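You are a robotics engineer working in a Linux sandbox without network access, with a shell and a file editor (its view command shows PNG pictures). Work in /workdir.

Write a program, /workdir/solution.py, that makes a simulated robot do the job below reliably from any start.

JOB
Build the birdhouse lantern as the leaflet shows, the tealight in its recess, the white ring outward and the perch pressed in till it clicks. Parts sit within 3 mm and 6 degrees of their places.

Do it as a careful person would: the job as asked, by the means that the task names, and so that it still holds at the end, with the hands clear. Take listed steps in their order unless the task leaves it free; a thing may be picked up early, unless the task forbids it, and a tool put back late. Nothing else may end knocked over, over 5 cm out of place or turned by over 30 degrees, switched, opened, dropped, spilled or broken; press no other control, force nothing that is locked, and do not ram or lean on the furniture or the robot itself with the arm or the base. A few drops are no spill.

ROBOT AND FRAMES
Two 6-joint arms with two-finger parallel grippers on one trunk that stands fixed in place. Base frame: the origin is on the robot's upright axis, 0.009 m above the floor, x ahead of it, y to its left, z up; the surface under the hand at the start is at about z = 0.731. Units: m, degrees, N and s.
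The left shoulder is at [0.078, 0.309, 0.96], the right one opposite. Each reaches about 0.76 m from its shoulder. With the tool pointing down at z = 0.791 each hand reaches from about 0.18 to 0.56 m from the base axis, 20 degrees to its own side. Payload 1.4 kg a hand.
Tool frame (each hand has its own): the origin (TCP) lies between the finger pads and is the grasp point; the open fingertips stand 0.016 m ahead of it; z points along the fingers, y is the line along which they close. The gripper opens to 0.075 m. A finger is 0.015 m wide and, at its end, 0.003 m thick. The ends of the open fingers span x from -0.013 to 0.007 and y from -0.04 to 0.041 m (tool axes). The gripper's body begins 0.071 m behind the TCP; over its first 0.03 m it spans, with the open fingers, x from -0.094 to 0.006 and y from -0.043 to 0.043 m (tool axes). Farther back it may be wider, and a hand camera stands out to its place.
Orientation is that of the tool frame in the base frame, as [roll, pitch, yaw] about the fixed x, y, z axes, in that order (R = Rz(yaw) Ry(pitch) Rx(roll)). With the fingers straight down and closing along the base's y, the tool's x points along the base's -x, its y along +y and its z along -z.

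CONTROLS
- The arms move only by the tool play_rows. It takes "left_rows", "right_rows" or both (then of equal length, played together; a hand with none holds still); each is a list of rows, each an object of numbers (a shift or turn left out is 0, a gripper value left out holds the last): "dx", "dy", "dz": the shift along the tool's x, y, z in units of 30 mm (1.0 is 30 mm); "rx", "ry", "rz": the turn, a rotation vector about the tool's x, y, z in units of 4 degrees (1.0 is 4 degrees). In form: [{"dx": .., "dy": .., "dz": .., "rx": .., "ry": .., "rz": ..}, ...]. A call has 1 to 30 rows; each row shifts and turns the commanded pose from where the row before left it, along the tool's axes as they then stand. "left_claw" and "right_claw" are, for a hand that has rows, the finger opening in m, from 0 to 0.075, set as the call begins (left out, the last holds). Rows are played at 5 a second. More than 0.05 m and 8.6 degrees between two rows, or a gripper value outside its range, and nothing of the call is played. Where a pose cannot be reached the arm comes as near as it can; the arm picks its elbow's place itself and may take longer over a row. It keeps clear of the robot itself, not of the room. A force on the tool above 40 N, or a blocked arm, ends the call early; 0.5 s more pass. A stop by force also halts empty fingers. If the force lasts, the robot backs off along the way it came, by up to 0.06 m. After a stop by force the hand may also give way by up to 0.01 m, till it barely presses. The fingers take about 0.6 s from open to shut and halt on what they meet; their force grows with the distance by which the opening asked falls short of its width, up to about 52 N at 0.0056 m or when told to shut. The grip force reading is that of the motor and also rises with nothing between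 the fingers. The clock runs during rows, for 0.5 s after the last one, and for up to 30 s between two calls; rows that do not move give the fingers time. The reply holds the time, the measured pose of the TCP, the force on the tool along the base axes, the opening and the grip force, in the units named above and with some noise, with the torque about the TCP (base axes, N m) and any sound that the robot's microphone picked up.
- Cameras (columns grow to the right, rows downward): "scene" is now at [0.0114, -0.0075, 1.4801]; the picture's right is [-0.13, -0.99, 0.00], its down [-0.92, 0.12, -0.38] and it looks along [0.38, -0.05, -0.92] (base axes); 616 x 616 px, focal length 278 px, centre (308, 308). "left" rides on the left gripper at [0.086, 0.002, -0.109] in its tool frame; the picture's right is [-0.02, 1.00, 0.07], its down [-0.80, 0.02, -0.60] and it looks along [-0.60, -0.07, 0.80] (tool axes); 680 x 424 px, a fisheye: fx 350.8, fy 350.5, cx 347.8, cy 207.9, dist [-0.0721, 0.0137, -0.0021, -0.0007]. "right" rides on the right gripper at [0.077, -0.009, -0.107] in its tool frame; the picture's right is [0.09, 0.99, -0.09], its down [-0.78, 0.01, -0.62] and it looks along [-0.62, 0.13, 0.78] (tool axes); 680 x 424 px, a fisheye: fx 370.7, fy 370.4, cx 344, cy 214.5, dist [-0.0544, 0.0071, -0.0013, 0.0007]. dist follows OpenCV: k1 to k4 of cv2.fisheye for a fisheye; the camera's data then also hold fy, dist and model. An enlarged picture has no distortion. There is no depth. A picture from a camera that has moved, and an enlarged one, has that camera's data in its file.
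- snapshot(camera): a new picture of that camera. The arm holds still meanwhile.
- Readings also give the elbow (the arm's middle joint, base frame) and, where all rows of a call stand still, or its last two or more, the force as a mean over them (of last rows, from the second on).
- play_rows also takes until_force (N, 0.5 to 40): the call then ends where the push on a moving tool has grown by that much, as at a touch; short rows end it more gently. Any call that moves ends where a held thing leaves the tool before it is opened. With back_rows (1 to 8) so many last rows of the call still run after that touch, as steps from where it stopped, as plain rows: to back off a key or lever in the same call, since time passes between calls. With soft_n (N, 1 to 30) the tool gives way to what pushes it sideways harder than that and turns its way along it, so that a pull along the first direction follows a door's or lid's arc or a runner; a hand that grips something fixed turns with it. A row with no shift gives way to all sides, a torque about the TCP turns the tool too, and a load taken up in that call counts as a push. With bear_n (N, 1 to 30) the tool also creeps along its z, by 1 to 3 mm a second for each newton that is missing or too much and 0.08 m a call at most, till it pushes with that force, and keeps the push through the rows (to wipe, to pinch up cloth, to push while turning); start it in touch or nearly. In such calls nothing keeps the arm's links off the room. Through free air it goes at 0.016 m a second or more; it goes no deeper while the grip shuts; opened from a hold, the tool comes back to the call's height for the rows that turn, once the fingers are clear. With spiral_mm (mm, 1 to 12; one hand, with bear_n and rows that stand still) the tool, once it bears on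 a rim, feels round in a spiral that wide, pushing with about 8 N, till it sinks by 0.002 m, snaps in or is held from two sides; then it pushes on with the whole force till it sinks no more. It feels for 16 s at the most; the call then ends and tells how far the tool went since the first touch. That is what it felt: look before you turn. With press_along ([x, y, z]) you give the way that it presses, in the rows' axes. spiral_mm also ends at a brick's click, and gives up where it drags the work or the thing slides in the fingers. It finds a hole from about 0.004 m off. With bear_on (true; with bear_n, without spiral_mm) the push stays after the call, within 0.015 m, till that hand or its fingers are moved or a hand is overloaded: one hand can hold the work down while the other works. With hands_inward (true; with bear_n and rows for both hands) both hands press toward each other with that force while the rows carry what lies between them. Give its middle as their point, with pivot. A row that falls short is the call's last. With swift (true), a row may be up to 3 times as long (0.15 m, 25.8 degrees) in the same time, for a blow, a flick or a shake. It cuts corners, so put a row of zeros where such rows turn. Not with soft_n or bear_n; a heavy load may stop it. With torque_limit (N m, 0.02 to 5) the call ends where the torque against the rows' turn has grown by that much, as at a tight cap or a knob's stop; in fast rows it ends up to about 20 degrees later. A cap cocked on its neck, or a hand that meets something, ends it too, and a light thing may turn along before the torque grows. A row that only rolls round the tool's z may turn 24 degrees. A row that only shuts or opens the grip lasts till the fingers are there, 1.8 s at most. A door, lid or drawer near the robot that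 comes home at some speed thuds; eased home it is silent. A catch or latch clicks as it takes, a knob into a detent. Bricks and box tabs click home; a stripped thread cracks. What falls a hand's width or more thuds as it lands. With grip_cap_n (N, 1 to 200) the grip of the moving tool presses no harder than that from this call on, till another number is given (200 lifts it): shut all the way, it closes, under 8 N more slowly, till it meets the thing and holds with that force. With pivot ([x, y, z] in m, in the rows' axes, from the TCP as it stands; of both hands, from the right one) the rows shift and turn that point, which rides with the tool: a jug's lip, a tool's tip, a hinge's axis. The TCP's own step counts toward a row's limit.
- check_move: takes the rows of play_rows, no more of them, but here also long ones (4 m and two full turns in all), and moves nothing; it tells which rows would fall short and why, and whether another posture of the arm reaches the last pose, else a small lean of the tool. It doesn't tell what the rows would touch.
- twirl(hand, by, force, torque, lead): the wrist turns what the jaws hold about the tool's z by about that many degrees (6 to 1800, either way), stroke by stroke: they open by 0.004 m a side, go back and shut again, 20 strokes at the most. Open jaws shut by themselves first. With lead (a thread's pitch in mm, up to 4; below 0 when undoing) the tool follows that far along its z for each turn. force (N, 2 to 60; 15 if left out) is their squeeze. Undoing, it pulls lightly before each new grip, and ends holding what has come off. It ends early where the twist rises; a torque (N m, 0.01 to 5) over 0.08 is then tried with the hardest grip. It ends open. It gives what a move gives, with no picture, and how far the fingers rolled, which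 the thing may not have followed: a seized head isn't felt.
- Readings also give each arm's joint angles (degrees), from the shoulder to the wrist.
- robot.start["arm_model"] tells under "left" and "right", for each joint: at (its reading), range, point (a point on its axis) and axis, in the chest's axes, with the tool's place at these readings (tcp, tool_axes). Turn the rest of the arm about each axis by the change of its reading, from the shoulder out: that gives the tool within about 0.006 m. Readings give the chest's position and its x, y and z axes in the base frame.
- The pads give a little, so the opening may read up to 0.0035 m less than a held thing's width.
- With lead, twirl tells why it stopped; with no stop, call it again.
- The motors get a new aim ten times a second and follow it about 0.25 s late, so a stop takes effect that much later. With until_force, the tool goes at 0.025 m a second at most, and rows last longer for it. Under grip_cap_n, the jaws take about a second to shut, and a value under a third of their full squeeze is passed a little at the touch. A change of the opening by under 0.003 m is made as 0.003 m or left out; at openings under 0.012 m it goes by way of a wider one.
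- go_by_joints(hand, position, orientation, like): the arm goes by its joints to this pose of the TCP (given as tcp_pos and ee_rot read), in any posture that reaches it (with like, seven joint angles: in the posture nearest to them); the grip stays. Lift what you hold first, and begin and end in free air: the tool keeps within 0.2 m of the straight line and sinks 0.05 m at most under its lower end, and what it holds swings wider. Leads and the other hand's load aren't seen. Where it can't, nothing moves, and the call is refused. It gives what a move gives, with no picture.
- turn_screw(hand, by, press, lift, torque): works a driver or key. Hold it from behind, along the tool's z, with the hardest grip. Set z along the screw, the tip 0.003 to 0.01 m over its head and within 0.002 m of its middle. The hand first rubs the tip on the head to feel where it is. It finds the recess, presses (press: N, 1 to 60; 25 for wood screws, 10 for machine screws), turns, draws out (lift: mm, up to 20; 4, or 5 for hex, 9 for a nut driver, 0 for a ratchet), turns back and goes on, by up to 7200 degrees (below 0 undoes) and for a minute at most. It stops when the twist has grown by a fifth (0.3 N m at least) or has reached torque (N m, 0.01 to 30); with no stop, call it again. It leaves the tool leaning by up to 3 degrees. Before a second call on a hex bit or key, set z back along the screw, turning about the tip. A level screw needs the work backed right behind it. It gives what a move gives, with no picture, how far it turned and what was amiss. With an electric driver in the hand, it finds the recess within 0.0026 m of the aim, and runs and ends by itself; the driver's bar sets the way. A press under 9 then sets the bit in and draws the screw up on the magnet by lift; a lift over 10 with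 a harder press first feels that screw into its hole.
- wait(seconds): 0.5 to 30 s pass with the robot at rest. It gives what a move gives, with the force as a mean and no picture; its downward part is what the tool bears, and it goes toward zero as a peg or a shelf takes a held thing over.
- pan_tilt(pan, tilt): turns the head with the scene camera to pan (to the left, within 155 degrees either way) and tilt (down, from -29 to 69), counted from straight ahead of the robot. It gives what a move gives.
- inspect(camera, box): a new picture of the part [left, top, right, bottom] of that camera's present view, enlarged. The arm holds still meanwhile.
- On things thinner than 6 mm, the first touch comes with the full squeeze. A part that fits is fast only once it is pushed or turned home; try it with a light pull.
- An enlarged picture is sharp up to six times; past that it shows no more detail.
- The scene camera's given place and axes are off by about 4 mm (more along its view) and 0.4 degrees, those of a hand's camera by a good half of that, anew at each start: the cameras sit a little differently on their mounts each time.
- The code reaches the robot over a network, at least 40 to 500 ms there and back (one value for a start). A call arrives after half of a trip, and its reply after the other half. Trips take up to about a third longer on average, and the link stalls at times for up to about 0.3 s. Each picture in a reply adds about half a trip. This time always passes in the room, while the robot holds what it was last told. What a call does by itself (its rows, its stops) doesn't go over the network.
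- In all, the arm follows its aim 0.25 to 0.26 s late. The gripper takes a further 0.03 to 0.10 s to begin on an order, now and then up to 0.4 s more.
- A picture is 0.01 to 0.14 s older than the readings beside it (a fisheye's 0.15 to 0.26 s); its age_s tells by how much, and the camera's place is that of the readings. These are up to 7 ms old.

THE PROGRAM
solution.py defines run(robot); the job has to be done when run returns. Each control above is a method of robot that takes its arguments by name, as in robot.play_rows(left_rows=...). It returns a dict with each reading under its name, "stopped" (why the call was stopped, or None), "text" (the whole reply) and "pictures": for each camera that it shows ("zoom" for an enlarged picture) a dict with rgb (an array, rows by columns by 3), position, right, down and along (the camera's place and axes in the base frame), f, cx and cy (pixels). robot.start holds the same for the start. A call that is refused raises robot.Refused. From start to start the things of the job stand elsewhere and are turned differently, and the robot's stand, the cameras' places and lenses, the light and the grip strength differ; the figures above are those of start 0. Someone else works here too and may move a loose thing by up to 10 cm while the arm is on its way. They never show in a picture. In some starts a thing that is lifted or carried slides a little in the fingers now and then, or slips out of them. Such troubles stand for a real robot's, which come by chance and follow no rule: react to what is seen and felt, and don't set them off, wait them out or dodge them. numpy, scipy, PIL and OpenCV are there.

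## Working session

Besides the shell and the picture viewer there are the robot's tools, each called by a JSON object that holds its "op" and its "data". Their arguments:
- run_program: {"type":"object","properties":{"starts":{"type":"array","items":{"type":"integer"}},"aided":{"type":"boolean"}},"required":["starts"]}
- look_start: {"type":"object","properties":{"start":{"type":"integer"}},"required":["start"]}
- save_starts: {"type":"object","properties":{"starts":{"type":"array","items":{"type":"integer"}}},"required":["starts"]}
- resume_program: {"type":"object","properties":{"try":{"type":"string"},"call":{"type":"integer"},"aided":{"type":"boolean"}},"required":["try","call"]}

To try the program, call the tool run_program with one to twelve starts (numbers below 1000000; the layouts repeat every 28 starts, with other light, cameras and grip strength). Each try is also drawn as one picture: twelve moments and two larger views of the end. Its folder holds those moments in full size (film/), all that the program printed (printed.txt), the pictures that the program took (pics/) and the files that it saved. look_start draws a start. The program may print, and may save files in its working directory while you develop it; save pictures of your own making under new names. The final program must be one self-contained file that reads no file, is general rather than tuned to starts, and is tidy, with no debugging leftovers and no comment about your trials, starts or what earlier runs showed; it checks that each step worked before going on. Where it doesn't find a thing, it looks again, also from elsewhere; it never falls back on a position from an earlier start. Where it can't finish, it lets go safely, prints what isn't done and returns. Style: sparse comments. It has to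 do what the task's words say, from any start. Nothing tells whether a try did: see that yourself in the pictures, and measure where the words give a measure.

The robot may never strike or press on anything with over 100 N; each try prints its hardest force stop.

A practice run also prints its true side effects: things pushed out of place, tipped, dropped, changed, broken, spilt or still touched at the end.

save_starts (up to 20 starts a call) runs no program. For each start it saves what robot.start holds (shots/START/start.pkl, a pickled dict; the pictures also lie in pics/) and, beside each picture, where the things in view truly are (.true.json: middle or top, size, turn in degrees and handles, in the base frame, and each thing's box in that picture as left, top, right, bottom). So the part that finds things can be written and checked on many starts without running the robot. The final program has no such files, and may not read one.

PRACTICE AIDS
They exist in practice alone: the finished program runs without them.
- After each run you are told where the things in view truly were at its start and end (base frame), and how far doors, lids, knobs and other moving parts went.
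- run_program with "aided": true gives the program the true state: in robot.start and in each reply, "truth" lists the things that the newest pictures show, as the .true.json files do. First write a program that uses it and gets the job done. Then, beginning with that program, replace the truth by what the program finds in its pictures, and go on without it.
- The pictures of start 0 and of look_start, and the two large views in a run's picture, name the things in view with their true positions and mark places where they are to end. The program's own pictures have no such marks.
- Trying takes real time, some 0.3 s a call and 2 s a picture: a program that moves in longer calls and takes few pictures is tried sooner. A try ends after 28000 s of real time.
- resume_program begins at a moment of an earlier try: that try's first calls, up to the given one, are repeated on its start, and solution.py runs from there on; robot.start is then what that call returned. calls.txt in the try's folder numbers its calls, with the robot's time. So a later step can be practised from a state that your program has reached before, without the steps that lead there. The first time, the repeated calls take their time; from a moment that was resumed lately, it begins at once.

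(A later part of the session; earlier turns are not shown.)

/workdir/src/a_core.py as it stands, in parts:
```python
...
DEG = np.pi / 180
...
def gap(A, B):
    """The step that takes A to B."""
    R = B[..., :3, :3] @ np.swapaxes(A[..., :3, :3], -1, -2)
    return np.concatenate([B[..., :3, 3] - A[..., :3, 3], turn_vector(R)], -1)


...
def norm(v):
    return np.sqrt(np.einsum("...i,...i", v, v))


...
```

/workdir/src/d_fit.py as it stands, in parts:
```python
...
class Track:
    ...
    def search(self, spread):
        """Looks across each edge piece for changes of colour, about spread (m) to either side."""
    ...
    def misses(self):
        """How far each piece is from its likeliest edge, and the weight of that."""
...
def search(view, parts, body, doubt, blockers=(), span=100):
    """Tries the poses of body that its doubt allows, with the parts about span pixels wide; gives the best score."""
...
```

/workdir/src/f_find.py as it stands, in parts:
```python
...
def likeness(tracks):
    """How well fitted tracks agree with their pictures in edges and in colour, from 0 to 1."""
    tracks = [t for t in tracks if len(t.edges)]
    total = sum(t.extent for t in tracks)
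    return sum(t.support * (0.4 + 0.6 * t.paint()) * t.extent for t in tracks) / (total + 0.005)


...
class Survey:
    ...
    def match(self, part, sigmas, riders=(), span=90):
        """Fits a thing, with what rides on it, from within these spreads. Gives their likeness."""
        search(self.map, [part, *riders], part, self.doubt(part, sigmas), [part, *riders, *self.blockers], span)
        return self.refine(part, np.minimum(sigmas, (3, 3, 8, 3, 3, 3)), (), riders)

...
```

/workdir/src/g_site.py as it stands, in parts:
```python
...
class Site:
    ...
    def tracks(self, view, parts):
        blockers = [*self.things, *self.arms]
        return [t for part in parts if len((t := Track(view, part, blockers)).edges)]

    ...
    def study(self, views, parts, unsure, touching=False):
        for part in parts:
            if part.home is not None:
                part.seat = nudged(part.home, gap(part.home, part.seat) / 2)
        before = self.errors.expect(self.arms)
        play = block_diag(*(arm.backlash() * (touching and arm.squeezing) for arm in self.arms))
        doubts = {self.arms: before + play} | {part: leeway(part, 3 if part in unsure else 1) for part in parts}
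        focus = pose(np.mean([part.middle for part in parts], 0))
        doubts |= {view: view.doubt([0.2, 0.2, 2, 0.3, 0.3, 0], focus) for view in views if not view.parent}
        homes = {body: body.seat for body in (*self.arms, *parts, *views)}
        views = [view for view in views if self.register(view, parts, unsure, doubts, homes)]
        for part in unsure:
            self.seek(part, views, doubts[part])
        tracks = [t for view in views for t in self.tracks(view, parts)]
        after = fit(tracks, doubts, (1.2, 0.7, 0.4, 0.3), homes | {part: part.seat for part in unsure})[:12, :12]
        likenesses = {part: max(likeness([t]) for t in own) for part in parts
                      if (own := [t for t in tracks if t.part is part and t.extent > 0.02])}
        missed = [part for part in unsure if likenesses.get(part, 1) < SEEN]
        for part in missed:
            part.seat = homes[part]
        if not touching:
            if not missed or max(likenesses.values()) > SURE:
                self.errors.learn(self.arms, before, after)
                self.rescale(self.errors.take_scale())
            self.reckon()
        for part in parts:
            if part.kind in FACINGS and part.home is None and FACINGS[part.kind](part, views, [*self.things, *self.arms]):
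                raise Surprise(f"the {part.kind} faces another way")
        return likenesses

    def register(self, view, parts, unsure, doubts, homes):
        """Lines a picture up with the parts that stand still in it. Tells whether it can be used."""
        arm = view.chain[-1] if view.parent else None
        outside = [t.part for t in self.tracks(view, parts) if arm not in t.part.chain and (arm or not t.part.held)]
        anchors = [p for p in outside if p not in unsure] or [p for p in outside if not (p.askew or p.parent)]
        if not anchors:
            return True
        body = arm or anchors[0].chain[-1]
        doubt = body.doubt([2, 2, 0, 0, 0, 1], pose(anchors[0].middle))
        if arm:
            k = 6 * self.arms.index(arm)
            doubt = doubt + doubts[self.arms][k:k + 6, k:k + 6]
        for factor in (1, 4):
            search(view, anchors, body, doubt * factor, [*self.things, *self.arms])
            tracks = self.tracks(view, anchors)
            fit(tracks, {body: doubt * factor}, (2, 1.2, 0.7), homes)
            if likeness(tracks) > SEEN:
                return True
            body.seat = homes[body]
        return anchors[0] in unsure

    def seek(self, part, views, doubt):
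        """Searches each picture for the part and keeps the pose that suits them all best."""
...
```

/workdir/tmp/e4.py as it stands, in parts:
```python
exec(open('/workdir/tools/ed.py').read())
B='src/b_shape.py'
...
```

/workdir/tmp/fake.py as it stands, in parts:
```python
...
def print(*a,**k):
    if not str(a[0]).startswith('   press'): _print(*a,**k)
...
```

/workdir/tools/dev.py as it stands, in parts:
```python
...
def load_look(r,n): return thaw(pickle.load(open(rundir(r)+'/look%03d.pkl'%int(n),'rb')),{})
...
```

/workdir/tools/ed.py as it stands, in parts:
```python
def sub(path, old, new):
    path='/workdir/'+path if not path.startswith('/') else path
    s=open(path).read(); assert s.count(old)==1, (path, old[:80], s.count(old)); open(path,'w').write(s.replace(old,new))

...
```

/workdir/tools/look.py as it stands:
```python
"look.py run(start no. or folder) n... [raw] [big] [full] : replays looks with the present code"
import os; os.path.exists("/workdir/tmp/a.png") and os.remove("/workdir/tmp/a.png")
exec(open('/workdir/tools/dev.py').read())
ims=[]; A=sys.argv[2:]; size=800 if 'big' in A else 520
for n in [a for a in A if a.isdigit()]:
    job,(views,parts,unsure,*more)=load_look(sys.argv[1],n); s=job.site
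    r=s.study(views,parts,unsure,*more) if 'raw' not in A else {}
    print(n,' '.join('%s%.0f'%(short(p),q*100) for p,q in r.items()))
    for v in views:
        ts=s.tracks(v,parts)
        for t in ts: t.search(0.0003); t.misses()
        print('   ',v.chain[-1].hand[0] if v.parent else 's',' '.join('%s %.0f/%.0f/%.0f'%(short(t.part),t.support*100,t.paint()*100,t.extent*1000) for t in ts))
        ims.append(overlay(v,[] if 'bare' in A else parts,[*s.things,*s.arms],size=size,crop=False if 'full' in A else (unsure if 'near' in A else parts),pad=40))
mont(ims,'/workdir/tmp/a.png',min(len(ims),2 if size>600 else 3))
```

View /workdir/tmp/a.png

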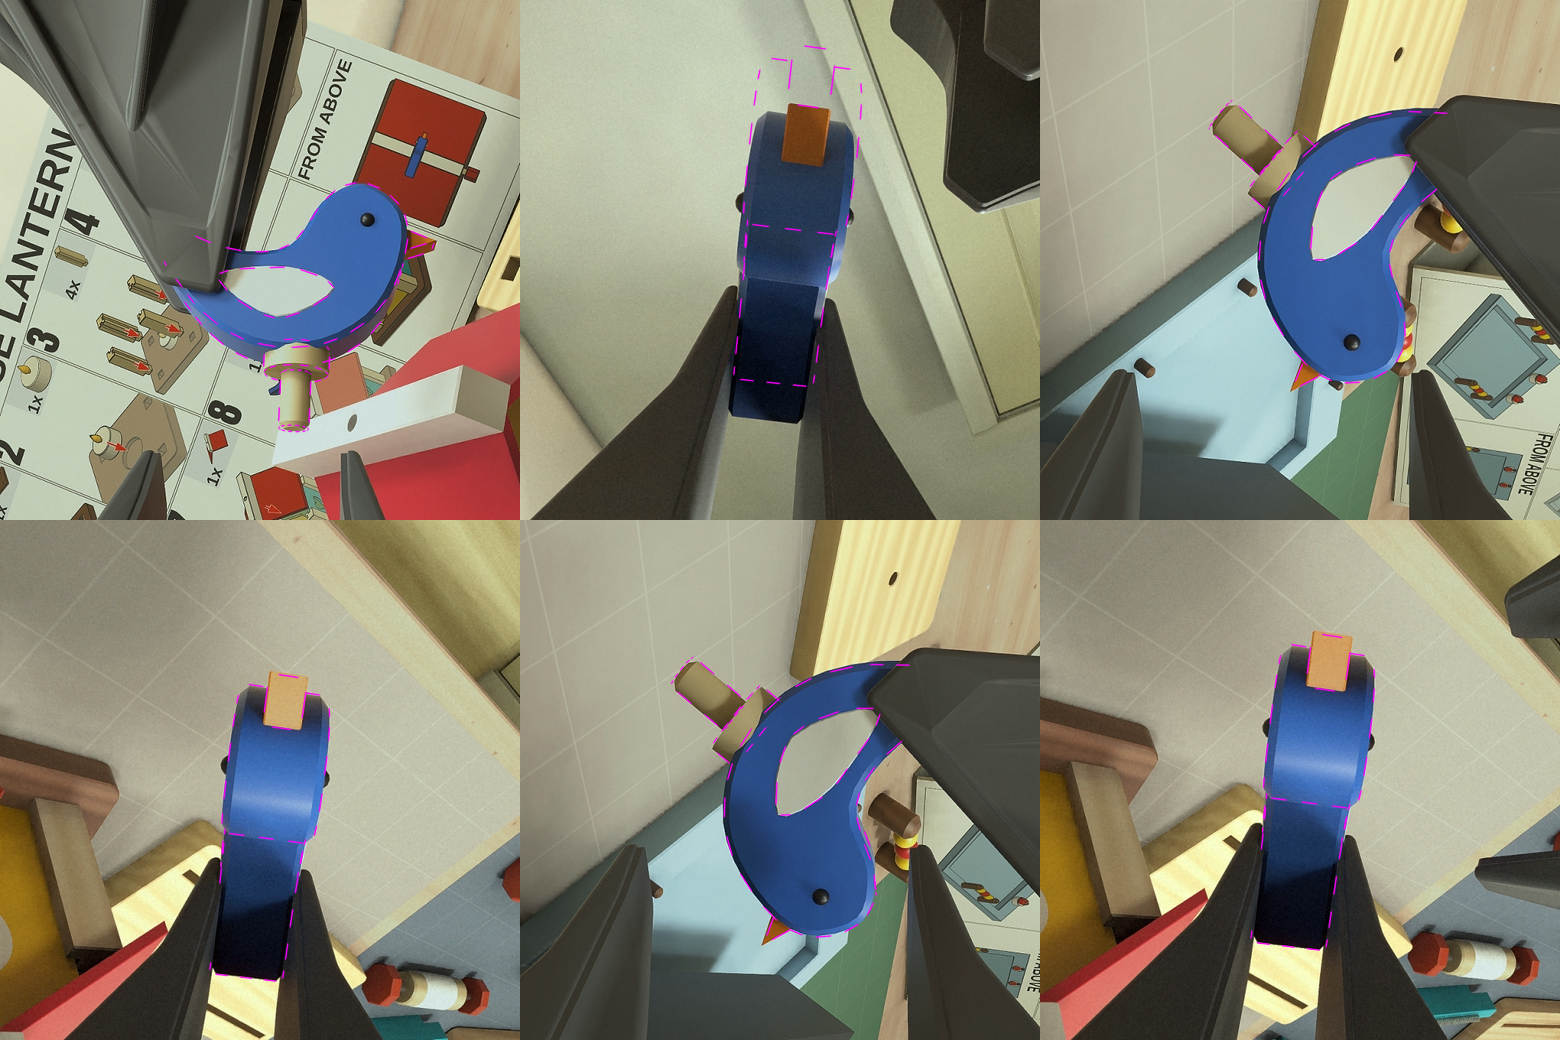

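```bash
cd /workdir && sed -n '/ L69 /,/ L81 /p' runs/066_start329/log.txt | cut -c1-200; echo; for d in runs/06[2-6]_start*; do grep -hE '^ L[0-9]+ c[0-9]+ lr [a-z]{3}\*[0-9]+ .*\*\[' $d/log.txt | grep -v flo | sed "s/^/${d: -3}/" ; done | cut -c1-150 | sed -E 's/ c[0-9]+ lr//'
```

```text
 L69 c426 sr walR81 gab90 ent96 low91 r[-2.6 5.4 -1.3 | 1.5 1.5 -0.1] gab[0.1 -0.2 0.0 | -0.5 0.2 0.1] ent[-0.2 0.3 0.4 | 0.1 0.5 0.2] low[0.3 1.7 -0.0 | 2.8 0.1 0.0]
 L70 c428 r low94
  grip c431 3.2 mm 56.1 N
 L71 c433 r low*94 low*[1.5 -0.1 0.4 | 0.1 1.3 -0.5]
 L72 c440 lr low*79 low*[-35.5 -3.7 -71.9 | 0.8 -92.6 -1.8]
Setback: the low wall has shifted
PLAN c440 t980 cpu87 low wall 4.1 right [[-38.0, -5.0, 49.0], [0.0, 0.0, 67.0]] pitch -17 40 skew 0/0 slide 0 [48.  0.] 
 L73 c446 lr low*72 low*[24.9 6.2 84.0 | -0.9 100.0 0.0]
Setback: the low wall has shifted
PLAN c446 t1003 cpu88 low wall 5.7 right [[-10.0, -0.0, 88.0], [13.0, 0.0, 69.0]] pitch 175 50 skew 0/0 slide 0.01 [48.  0.] 
 L74 c452 lr low*76 low*[-30.7 -7.6 -15.7 | 3.3 -9.8 0.4]
 L75 c455 lr low*84
  grip c457 8.1 mm 56.0 N
Setback: the fingers missed the low wall
PLAN c467 t1080 cpu90 low wall 8.2 right [[8.0, -4.0, 93.0], [24.0, 0.0, 69.0]] pitch 22 70 skew 0/0 slide 0.02 [48.  0.] 
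 L76 c474 lr low*87 low*[23.9 3.6 1.7 | -1.1 7.5 1.3]
 L77 c477 lr low*95 l[1.7 2.8 -0.6 | 0.2 -0.0 1.1]
  grip c481 3.1 mm 55.7 N
 L78 c484 l low*95 low*[2.0 0.4 -8.2 | -1.0 3.5 0.1]
 L79 c489 slr flo91 low90 pos98 pos96 pos95 pos96 tea78 low*92 l[-0.8 1.1 -0.6 | 0.3 0.1 -0.2] r[-0.1 2.6 2.1 | 0.3 -0.5 0.5] low*[-4.9 0.2 -8.3 | 0.8 -10.6 -0.1]
Setback: the low wall has slid in the hand
PLAN c489 t1144 cpu92 low wall 3.1 left [[3.0, 1.0, 59.0]] pitch 73 63 skew 0/0 slide 0.03 [48.  0.] 
 L80 c493 slr flo92 low86 pos98 pos98 pos97 pos97 tea76 low*87 low*[0.1 -0.3 0.9 | 0.0 -0.1 -0.1]
   miss [-2.1, 0.2, 24.9] [-2.1, 0.7, 24.3] [0.1, 0.5, 0.5] [3, 1, -1]
 L81 c498 slr flo91 low88 pos98 pos96 pos94 pos97 tea77 low*88 low*[-0.0 0.0 -0.2 | -0.0 0.3 -0.1]

202 L63 low*76 low*[-0.2 -0.6 -0.1 | 0.3 -0.2 0.1]
202 L81 ent*89 r[1.7 -0.5 0.5 | -0.0 -0.2 -0.6] ent*[0.2 0.2 1.2 | 0.2 0.9 0.2]
202 L84 ent*97 r[0.5 -0.7 1.9 | 0.3 0.0 -0.1] ent*[0.1 0.2 -0.6 | -0.3 0.3 0.0]
206 L122 bir*79 l[-1.7 -0.8 1.2 | -0.1 0.1 -0.6] r[-0.3 0.9 -2.4 | -0.4 0.2 0.2] bir*[-0.5 0.0 0.2 | -0.2 -0.4 -0.1]
206 L125 bir*96 l[1.5 -1.5 -0.5 | 0.1 0.1 0.6] r[-1.8 1.9 0.7 | 0.0 -0.2 0.7] bir*[-1.2 -0.0 1.1 | 0.1 -0.5 0.1]
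207 L49 pos*96 r[1.3 -0.9 -0.3 | -0.1 0.1 -0.4] pos*[0.1 0.3 -0.4 | 0.1 0.8 0.1]
207 L52 pos*98 l[-2.0 -0.7 -0.9 | -0.1 0.3 -0.6] pos*[-0.1 0.0 -0.3 | -0.4 -1.1 0.1]
211 L42 pos*73 l[2.7 0.5 0.7 | -0.1 0.0 0.6] r[-2.7 2.2 -0.2 | -0.2 -0.2 1.1] pos*[20.4 -0.5 -9.9 | -0.3 11.1 -0.9]
211 L45 pos*89 l[-0.0 0.2 -2.0 | 0.2 0.8 0.0] r[-1.3 1.9 1.8 | 0.0 -0.1 0.7] pos*[-5.5 1.1 7.8 | 0.1 -0.7 -2.6]
214 L71 low*94 l[2.7 0.5 0.5 | 0.0 -0.2 0.5] r[-1.6 -0.2 -0.7 | -0.0 0.2 0.4] low*[-2.5 -0.1 1.9 | 0.0 -1.7 -0.0]
214 L110 roo*94 r[-0.7 2.1 0.5 | 0.4 0.3 -0.0] roo*[-0.0 0.0 -0.2 | -0.1 0.0 -0.0]
217 L52 pos*96 l[0.3 -0.0 2.5 | -0.6 0.5 0.1] r[-0.8 0.0 -2.9 | -0.1 0.6 -0.0] pos*[-0.3 0.2 -0.3 | -0.1 -0.8 -0.1]
217 L55 pos*98 l[0.1 -0.3 2.2 | -0.2 -0.2 -0.3] r[-1.1 0.3 -3.5 | -0.3 -0.2 0.5] pos*[0.3 -0.2 -0.3 | -0.0 -0.0 -0.1]
217 L78 low*95 low*[-1.0 -1.9 -1.9 | 1.1 -1.8 0.9]
217 L137 bir*92 r[1.7 -0.5 1.6 | -0.3 -0.7 -0.1] bir*[-1.9 0.5 0.2 | -0.1 -2.9 -0.1]
211 L70 gab*93 r[-1.1 1.1 -0.2 | -0.2 -0.2 1.1] gab*[-0.6 -0.7 1.0 | 0.3 -1.7 -0.5]
239 L72 gab*75 gab*[1.4 0.3 -0.7 | -0.2 0.4 -0.0]
242 L62 low*95 low*[-1.0 0.1 2.7 | -0.1 -0.5 -0.0]
245 L50 pos*97 l[-0.9 -1.6 0.9 | 0.2 -0.2 -0.5] pos*[2.1 0.6 -0.3 | 0.3 0.9 1.2]
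245 L53 pos*94 pos*[0.7 -0.1 -0.6 | -0.2 -0.2 0.1]
245 L78 low*83 low*[-28.3 -3.6 -70.5 | 1.2 -86.6 -1.2]
245 L79 low*61 low*[-1.8 -1.1 0.8 | -2.2 -1.4 0.7]
245 L81 low*80 low*[27.1 6.8 67.3 | -0.8 87.5 -3.3]
245 L82 low*93 low*[5.8 -4.2 -2.4 | 2.3 2.6 1.4]
245 L139 bir*89 bir*[-4.6 -0.6 -1.7 | 0.3 -7.5 -0.1]
248 L52 pos*94 pos*[-2.7 -0.0 2.4 | -0.0 -4.7 -0.2]
248 L55 pos*94 r[1.8 1.7 2.7 | 0.3 -0.9 -0.3] pos*[0.8 0.0 0.8 | 0.4 -0.8 1.2]
248 L66 pos*95 l[-1.0 -1.4 -0.1 | 0.0 0.0 -0.2] r[-0.2 1.1 1.1 | 0.2 -0.0 0.1] pos*[-0.1 0.3 0.5 | -0.1 -1.3 -0.3]
248 L69 pos*97 l[-2.5 -1.0 0.7 | -0.0 0.1 -0.8] pos*[0.4 -0.1 -0.1 | -0.4 -0.0 -1.5]
248 L124 roo*96 l[-0.2 -0.0 -2.7 | 0.5 -0.2 0.1] r[-0.3 2.2 1.3 | 0.3 -0.3 0.4] roo*[-0.1 -0.2 0.0 | -0.0 0.1 0.0]
248 L136 bir*89 bir*[-0.5 -0.7 0.6 | 1.3 0.1 0.9]
242 L4 bir*78 bir*[-0.2 0.2 0.5 | 0.6 -0.0 0.2]
267 L69 gab*77 l[1.1 1.2 -0.6 | 0.3 -0.1 0.4] gab*[-0.6 0.9 -0.0 | -0.5 0.4 -0.3]
270 L66 low*95 l[1.3 0.7 -0.5 | 0.1 0.1 0.4] low*[1.5 0.2 -0.2 | 0.1 1.7 -0.0]
273 L38 pos*99 l[-0.5 -0.2 -2.3 | 0.4 -0.2 -0.0] r[1.1 -1.2 3.1 | 0.5 -0.2 -0.6] pos*[-0.8 0.0 1.8 | -0.4 -2.1 -0.2]
273 L41 pos*97 r[-0.1 -0.1 1.7 | 0.8 0.1 0.0] pos*[0.1 0.3 -0.5 | -1.2 0.3 -0.9]
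273 L61 low*85 low*[1.6 -1.9 3.5 | 1.4 2.5 1.0]
273 L118 bir*88 r[-0.1 1.2 1.0 | 0.1 -0.2 0.4] bir*[-3.3 0.9 0.8 | -0.9 -3.7 -0.3]
276 L30 pos*96 r[0.4 0.4 1.4 | 0.1 -0.2 -0.1] pos*[-1.1 -0.1 1.8 | -0.2 -1.1 -0.2]
276 L33 pos*99 l[-2.1 -0.5 0.4 | 0.1 1.3 0.1] pos*[0.5 0.3 0.3 | -0.0 -0.6 0.8]
276 L44 pos*96 pos*[0.4 -1.1 -0.3 | 2.9 1.5 4.0]
276 L47 pos*97 pos*[0.2 -0.1 -0.5 | 0.3 -1.2 0.1]
295 L99 gab*84 gab*[-2.1 -0.0 2.2 | -0.2 1.2 -0.3]
298 L45 pos*96 l[1.4 1.1 0.1 | 0.3 -0.3 0.2] pos*[-0.8 0.3 2.1 | 0.7 -0.4 -0.0]
298 L71 low*95 l[3.1 2.1 -1.2 | 0.3 0.3 1.2] low*[-3.3 -0.6 9.9 | -0.0 -5.6 -0.4]
314 L64 low*81 low*[-1.2 -1.9 -1.8 | 1.2 -1.7 0.7]
314 L75 ent*95 ent*[-0.1 -1.0 0.1 | 0.3 -0.1 0.0]
314 L78 ent*84 r[-0.9 0.9 1.5 | -0.1 -0.7 0.5] ent*[-0.2 0.4 -2.2 | -0.1 -3.9 -0.7]
319 L44 pos*88 l[0.5 -0.8 -1.2 | 0.2 0.4 0.2] r[-0.9 2.2 4.2 | 0.5 -0.4 0.6] pos*[-1.2 0.1 1.9 | -1.0 0.4 -1.5]
319 L47 pos*98 l[-1.4 -0.9 0.5 | -0.1 0.0 -0.5] r[-2.5 1.4 -1.0 | -0.3 -0.2 0.8] pos*[0.2 0.3 -0.6 | -0.3 -0.2 -1.4]
323 L79 gab*89 gab*[4.8 -2.0 -2.5 | 1.4 2.3 1.0]
323 L121 bir*96 l[-1.0 -1.3 0.7 | -0.2 0.1 -0.3] bir*[-0.8 -1.6 1.3 | 1.9 -0.2 -0.2]
323 L123 bir*75 bir*[6.7 0.4 1.6 | -0.9 -2.5 -0.6]
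323 L125 bir*88 l[-1.8 -1.5 -0.3 | -0.2 0.3 -0.6] bir*[-6.9 0.7 0.4 | -0.7 -1.9 0.6]
326 L64 low*91 low*[-2.1 -0.1 1.8 | 0.1 -2.7 0.0]
329 L46 pos*97 l[1.7 1.6 2.9 | -0.6 -0.2 0.7] r[0.1 -0.4 -2.4 | -0.3 0.5 -0.3] pos*[-1.7 0.4 2.8 | -0.8 -2.7 -0.4]
329 L49 pos*99 pos*[-0.0 0.5 -0.1 | -2.1 -1.0 -0.3]
329 L72 low*79 low*[-35.5 -3.7 -71.9 | 0.8 -92.6 -1.8]
329 L73 low*72 low*[24.9 6.2 84.0 | -0.9 100.0 0.0]
329 L74 low*76 low*[-30.7 -7.6 -15.7 | 3.3 -9.8 0.4]
329 L76 low*87 low*[23.9 3.6 1.7 | -1.1 7.5 1.3]
329 L140 bir*92 r[0.3 1.0 1.3 | 0.1 -0.3 0.3] bir*[-3.0 0.3 1.3 | -0.9 -4.2 -0.4]
332 L30 pos*95 pos*[-0.2 -0.0 1.7 | -0.4 -1.6 -0.4]
332 L33 pos*95 r[-2.0 1.4 -0.2 | -0.1 -0.2 0.5] pos*[0.8 -0.2 -1.9 | 0.0 -0.3 -1.0]
332 L44 pos*96 pos*[0.3 -0.1 -0.1 | -0.1 -0.2 -0.0]
332 L47 pos*97 pos*[-1.7 0.2 2.8 | -1.2 3.0 -0.5]
332 L127 bir*85 bir*[-0.9 0.6 -0.1 | -1.3 -1.2 -0.8]
```

```bash
cd /workdir && python3 tools/look.py 329 72 raw full && cp tmp/a.png tmp/b.png && python3 tools/look.py 329 72 76 full && python3 - <<'EOF'
import cv2,numpy as np
a=cv2.imread('/workdir/tmp/a.png');b=cv2.imread('/workdir/tmp/b.png')
a[520:1040,520:520+b.shape[1]]=b[:520]
cv2.imwrite('/workdir/tmp/a.png',a)
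EOF
```

```text
72 
    l low* 59/8/228
    r low* 88/75/171
72 low*81
    l low* 85/96/207
    r low* 51/0/91
76 low*97
    l low* 100/99/157
    r low* 95/80/133
```

View /workdir/tmp/a.png

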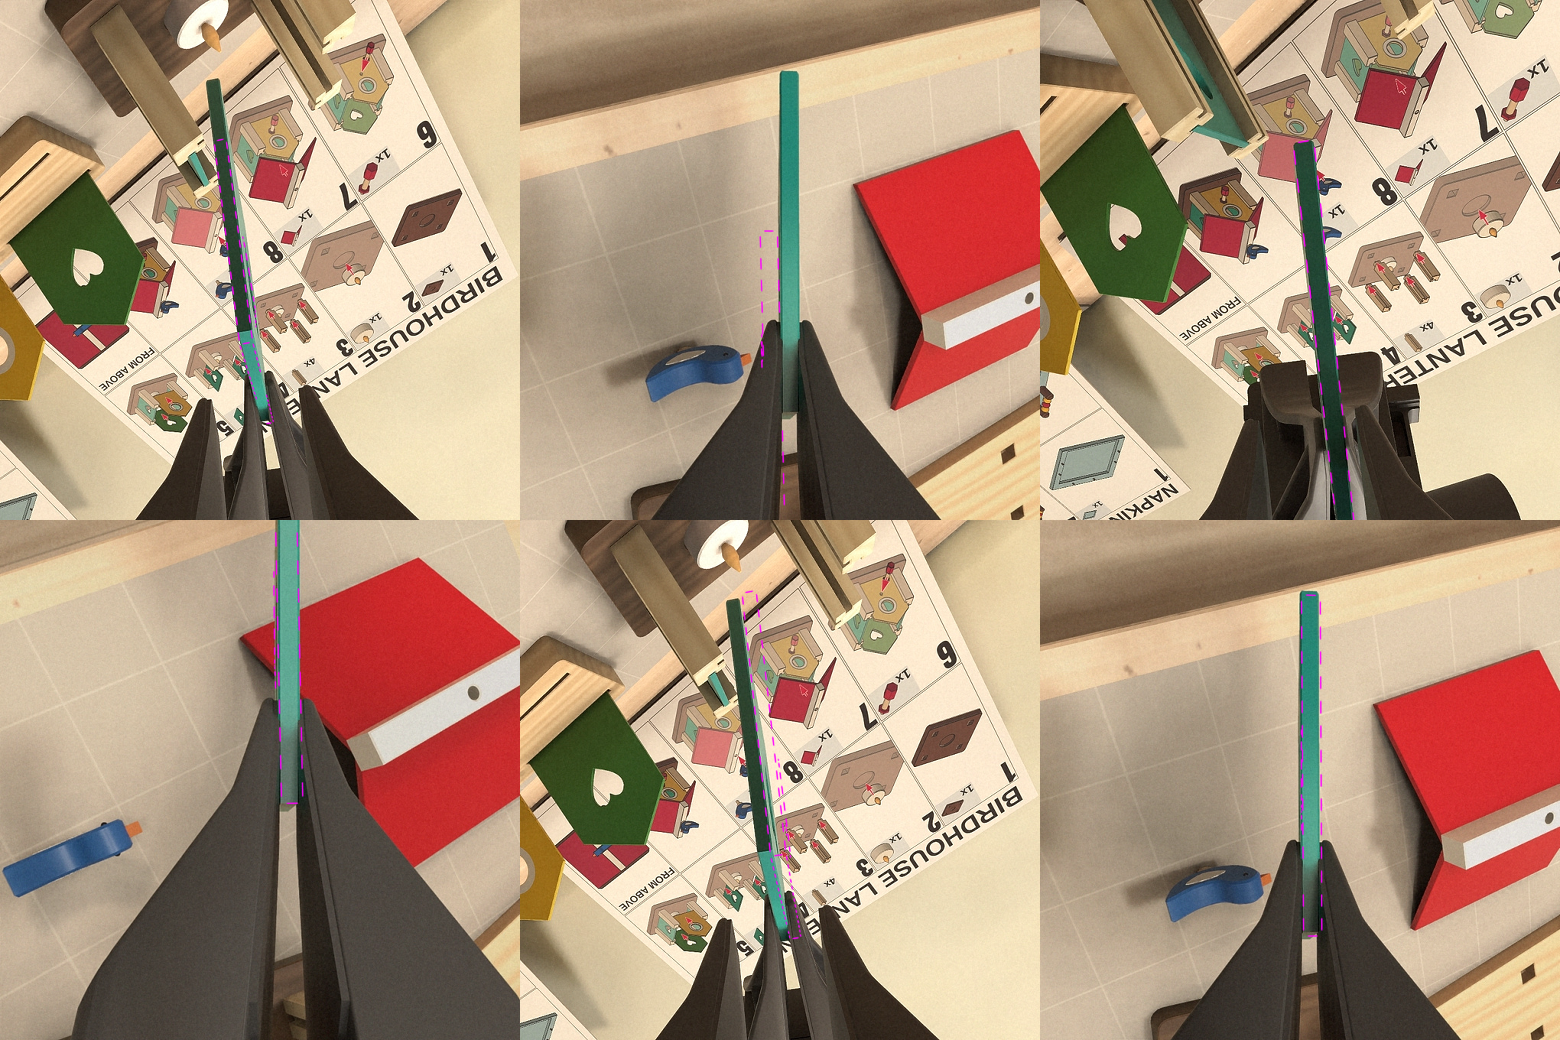

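```bash
cd /workdir && cat tools/ed.py && python3 - <<'EOF'
exec(open('tools/ed.py').read())
sub(S,'''        views = [view for view in views if self.register(view, parts, unsure, doubts, homes)]
''','''        if unsure and parts[0].held and views[1:]:
            self.seek(parts[0], [view for view in views if parts[0].parent in view.chain], doubts[parts[0]])
        views = [view for view in views if self.register(view, parts, unsure, doubts, homes)]
''')
sub(S,'''        anchors = [p for p in outside if p not in unsure] or [p for p in outside if not (p.askew or p.parent)]''',
'''        anchors = [p for p in outside if p not in unsure] or [p for p in outside if p is parts[0] and not p.askew]''')
EOF
grep -n "look(" src/*.py; cat src/b_shape.py | sed -n 95,165p
```

```text
def sub(path, old, new):
    path='/workdir/'+path if not path.startswith('/') else path
    s=open(path).read(); assert s.count(old)==1, (path, old[:80], s.count(old)); open(path,'w').write(s.replace(old,new))

def cut(path,a,b,new):
    s=open('/workdir/'+path).read(); assert s.count(a)==1,(a,s.count(a)); i=s.index(a); j=s.index(b,i); open('/workdir/'+path,'w').write(s[:i]+new+s[j:])
J='src/i_job.py'; P='src/h_plan.py'; S='src/g_site.py'; F='src/f_find.py'; R='src/e_robot.py'
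src/g_site.py:100:    def look(self, parts, arms, scene=True, unsure=(), touching=False):
src/i_job.py:110:            seen = self.site.look([part], self.site.arms, False, [part])
src/i_job.py:113:            seen = self.site.look(group, [arm], True, [p for p in group if p is part or p.kind in WALLS and p.home is None])
src/i_job.py:143:        self.site.look([part], self.site.arms if held else [arm], False)
src/i_job.py:192:        seen = self.site.look([*setting, part], self.site.arms if setting else [arm], bool(setting), [part])
src/i_job.py:342:        seen = self.site.look([*self.house(), part], self.site.arms, not touching, [] if firm else [part], touching)
src/i_job.py:408:            self.site.look(self.house(), [], True, [roof])
src/i_job.py:491:            seen = self.site.look(self.house(), self.site.arms, again, [part])
            if len(k):
                t = enter[k, None] + (leave - enter)[k, None] * np.linspace(0.02, 0.98, 42 if prism.slender else 14)
                probes = points[k, None] + t[..., None] * (eye - points)[k, None]
                hidden[k] = self.distance(probes).min(1) < -2.5e-4
        return hidden


class Part(Body):
    """A thing in the room. Its shape has the nominal size, which scale turns into the real one."""

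    def __init__(self, kind, seat, scale=1.0, parent=None):
        super().__init__(seat, parent)
        self.kind, self.shape, self.scale = kind, SHAPES[kind], scale
        self.home, self.lodged, self.haunts, self.signs = None, seat, [], np.zeros(3)
        self.lost = self.askew = False

    @property
    def held(self):
        return isinstance(self.parent, Arm)

    def lodge(self, parent, seat, home=None):
        """Gives the part a new place. The old one is noted as a haunt, where it may turn up again."""
        if self.held:
            self.parent.load = None
        elif not self.lost:
            self.haunts.append(Body(self.seat, self.parent))
        self.parent, self.seat, self.lodged, self.home = parent, seat, seat, home
        self.lost = self.askew = False
        if self.held:
            parent.load = self

    def lose(self, fall=0.0):
        self.lodge(None, shifted(self.T, -Z * fall))
        self.lost = True

    def at(self, T):
        return Part(self.kind, T, self.scale)

    def rescale(self, factor, eye):
        """Changes size and distance together, so that the part looks the same from eye."""
        centre = np.zeros(3) if self.parent else eye
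        self.seat, self.scale = shifted(self.seat, (self.seat[:3, 3] - centre) * (factor - 1)), self.scale * factor
        if self.home is not None:
            self.home = pose(self.home[:3, 3] * factor, self.home[:3, :3])

    def place(self, local):
        return apply(self.T, np.asarray(local) * self.scale)

    def local(self, points):
        T = self.T
        return (points - T[:3, 3]) @ (T[:3, :3] / self.scale)

    def distance(self, points, within=0.09):
        """Distances to the surface, as far as they are within that range."""
        local = self.local(points)
        near = np.all((local > self.shape.low - within) & (local < self.shape.high + within), -1)
        found = np.full(near.shape, within)
        if near.any():
            found[near] = np.minimum(self.shape.distance(local[near]) * self.scale, within)
        return found

    def hides(self, points, eye):
        return self.shape.hides(self.local(points), self.local(eye))

    @property
    def corners(self):
        return self.place(self.shape.corners)

    @property
    def middle(self):
        return self.corners.mean(0)
```

```bash
cd /workdir && diff old/src_v11/g_site.py src/g_site.py; cat > tmp/hand.py <<'EOF'
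exec(open('/workdir/tools/dev.py').read())
import re
for d in sorted(glob.glob('/workdir/runs/'+sys.argv[1]+'_start*')):
    for l in open(d+'/log.txt'):
        if (m:=re.match(r' L(\d+) c\d+ lr ([a-z]{3})\*(\d+) .*\*\[',l)):
            job,(views,parts,unsure,*more)=load_look(d.split('/')[-1],m[1]); s=job.site; p=parts[0]; a=p.seat
            r=s.study(views,parts,unsure,*more); own=[]
            for v in sorted(views,key=lambda v:p.parent not in v.chain):
                ts=s.tracks(v,parts)
                for t in ts: t.search(0.0003); t.misses()
                own.append('%.0f'%(100*likeness(ts)))
            g=gap(a,p.seat)
            print(d[-3:],'L'+m[1],m[2],m[3],'>','/'.join(own),'%.0fmm %.0fd'%(norm(g[:3])*1000,norm(g[3:])/DEG),flush=True)
EOF
(python3 tmp/hand.py '06[2-4]' > tmp/o1 2>&1 & python3 tmp/hand.py '06[56]' > tmp/o2 2>&1; wait; cat tmp/o1 tmp/o2 | paste - - -)
```

```text
128a129,130
>         if unsure and parts[0].held and views[1:]:
>             self.seek(parts[0], [view for view in views if parts[0].parent in view.chain], doubts[parts[0]])
153c155
<         anchors = [p for p in outside if p not in unsure] or [p for p in outside if not (p.askew or p.parent)]
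---
>         anchors = [p for p in outside if p not in unsure] or [p for p in outside if p is parts[0] and not p.askew]
202 L63 low 76 > 73/64 1mm 1d	202 L81 ent 89 > 89/60 1mm 1d	202 L84 ent 97 > 91/90 0mm 1d
206 L122 bir 79 > 74/80 1mm 0d	206 L125 bir 96 > 85/96 2mm 1d	207 L49 pos 96 > 95/96 1mm 1d
207 L52 pos 98 > 93/98 0mm 1d	211 L42 pos 73 > 82/66 24mm 8d	211 L45 pos 89 > 50/85 18mm 7d
214 L71 low 94 > 94/94 3mm 2d	214 L110 roo 94 > 93/93 0mm 0d	217 L52 pos 96 > 96/86 0mm 1d
217 L55 pos 98 > 96/97 1mm 0d	217 L78 low 95 > 83/95 3mm 2d	217 L137 bir 92 > 93/89 2mm 3d
211 L70 gab 93 > 79/96 2mm 1d	239 L72 gab 75 > 74/95 2mm 1d	242 L62 low 95 > 69/95 4mm 2d
245 L50 pos 97 > 90/97 2mm 1d	245 L53 pos 94 > 92/93 1mm 0d	245 L78 low 83 > 84/97 1mm 1d
245 L79 low 61 > 70/65 24mm 3d	245 L81 low 80 > 92/75 77mm 85d	245 L82 low 93 > 80/86 3mm 3d
245 L139 bir 89 > 90/93 5mm 7d	248 L52 pos 94 > 95/90 4mm 5d	248 L55 pos 94 > 92/97 3mm 1d
248 L66 pos 95 > 94/92 1mm 1d	248 L69 pos 97 > 90/98 1mm 1d	248 L124 roo 96 > 95/91 0mm 0d
248 L136 bir 89 > 69/90 0mm 0d	242 L4 bir 78 > 86/88 1mm 0d	267 L69 gab 77 > 77/76 1mm 1d
270 L66 low 95 > 90/92 1mm 0d	273 L38 pos 99 > 91/97 2mm 2d	273 L41 pos 97 > 97/96 1mm 1d
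273 L61 low 85 > 83/65 2mm 1d	273 L118 bir 88 > 89/88 3mm 4d	276 L30 pos 96 > 96/91 1mm 0d
276 L33 pos 99 > 88/99 1mm 0d	276 L44 pos 96 > 96/98 1mm 1d	276 L47 pos 97 > 95/96 0mm 1d
295 L99 gab 84 > 86/88 0mm 0d	298 L45 pos 96 > 96/92 2mm 1d	298 L71 low 95 > 92/91 2mm 2d
314 L64 low 81 > 89/83 1mm 0d	314 L75 ent 95 > 95/85 1mm 0d	314 L78 ent 84 > 39/83 1mm 3d
319 L44 pos 88 > 95/87 1mm 1d	319 L47 pos 98 > 87/97 2mm 1d	323 L79 gab 89 > 89/89 6mm 2d
323 L121 bir 96 > 76/96 1mm 0d	323 L123 bir 75 > 82/75 1mm 2d	323 L125 bir 88 > 77/88 7mm 2d
326 L64 low 91 > 87/91 3mm 3d	329 L46 pos 97 > 95/97 3mm 3d	329 L49 pos 99 > 97/99 0mm 1d
329 L72 low 79 > 82/85 3mm 2d	329 L73 low 72 > 59/49 17mm 11d	329 L74 low 76 > 75/75 4mm 3d
329 L76 low 87 > 87/78 30mm 3d	329 L140 bir 92 > 89/92 3mm 4d	332 L30 pos 95 > 96/90 0mm 1d
332 L33 pos 95 > 91/98 1mm 0d	332 L44 pos 96 > 97/97 0mm 0d	332 L47 pos 97 > 97/98 1mm 1d
332 L127 bir 85 > 90/83 1mm 1d		
```

```bash
cd /workdir && sed -n '/ L41 /,/ L48 /p' runs/062_start211/log.txt | cut -c1-170; python3 tools/look.py 314 78 full && cp tmp/a.png tmp/b.png && python3 tools/look.py 062_start211 42 45 full && python3 - <<'EOF'
import cv2,numpy as np
a=cv2.imread('/workdir/tmp/a.png');b=cv2.imread('/workdir/tmp/b.png')
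a[520:1040,520:520+b.shape[1]]=b[:520]
cv2.imwrite('/workdir/tmp/a.png',a)
EOF
```

```text
 L41 c218 lr flo85 pos84 pos95 pos69 tea74 pos*82 r[-5.3 2.4 -4.9 | 1.1 1.7 0.3] pos*[-2.8 -0.4 -1.4 | 0.3 2.8 -0.6]
Setback: the post has slid in the hand
PLAN c219 t483 cpu69 post 7.7 right [[14.0, -0.0, 47.0], [0.0, 0.0, 13.0], [0.0, 0.0, 73.0]] pitch 50 50 skew 0/0 slide 0 [ 52. -44.] 
 L42 c226 lr pos*73 l[2.7 0.5 0.7 | -0.1 0.0 0.6] r[-2.7 2.2 -0.2 | -0.2 -0.2 1.1] pos*[20.4 -0.5 -9.9 | -0.3 11.1 -0.9]
 L43 c229 lr pos*72 l[1.9 1.6 -1.2 | -0.0 0.3 0.3]
  grip c232 20.4 mm 58.0 N
 L44 c235 l pos*68 pos*[4.2 -0.2 -4.0 | 0.3 -4.1 1.5]
 L45 c241 lr pos*89 l[-0.0 0.2 -2.0 | 0.2 0.8 0.0] r[-1.3 1.9 1.8 | 0.0 -0.1 0.7] pos*[-5.5 1.1 7.8 | 0.1 -0.7 -2.6]
 L46 c244 lr pos*91
  grip c248 20.0 mm 58.0 N
 L47 c251 r pos*82 pos*[1.9 -1.6 -7.0 | -0.5 9.6 -1.6]
  view dropped right
 L48 c256 slr flo93 pos85 pos93 pos95 tea79 pos*83 l[5.0 0.7 1.2 | 0.2 -1.7 -0.4] pos*[-14.3 -6.2 26.3 | 4.3 -20.4 -1.8]
78 ent*83
    l ent* 99/1/238
    r ent* 92/86/275
42 pos*82
    l pos* 67/100/205
    r pos* 83/100/599
45 pos*85
    l pos* 51/100/169
    r pos* 86/100/574
```

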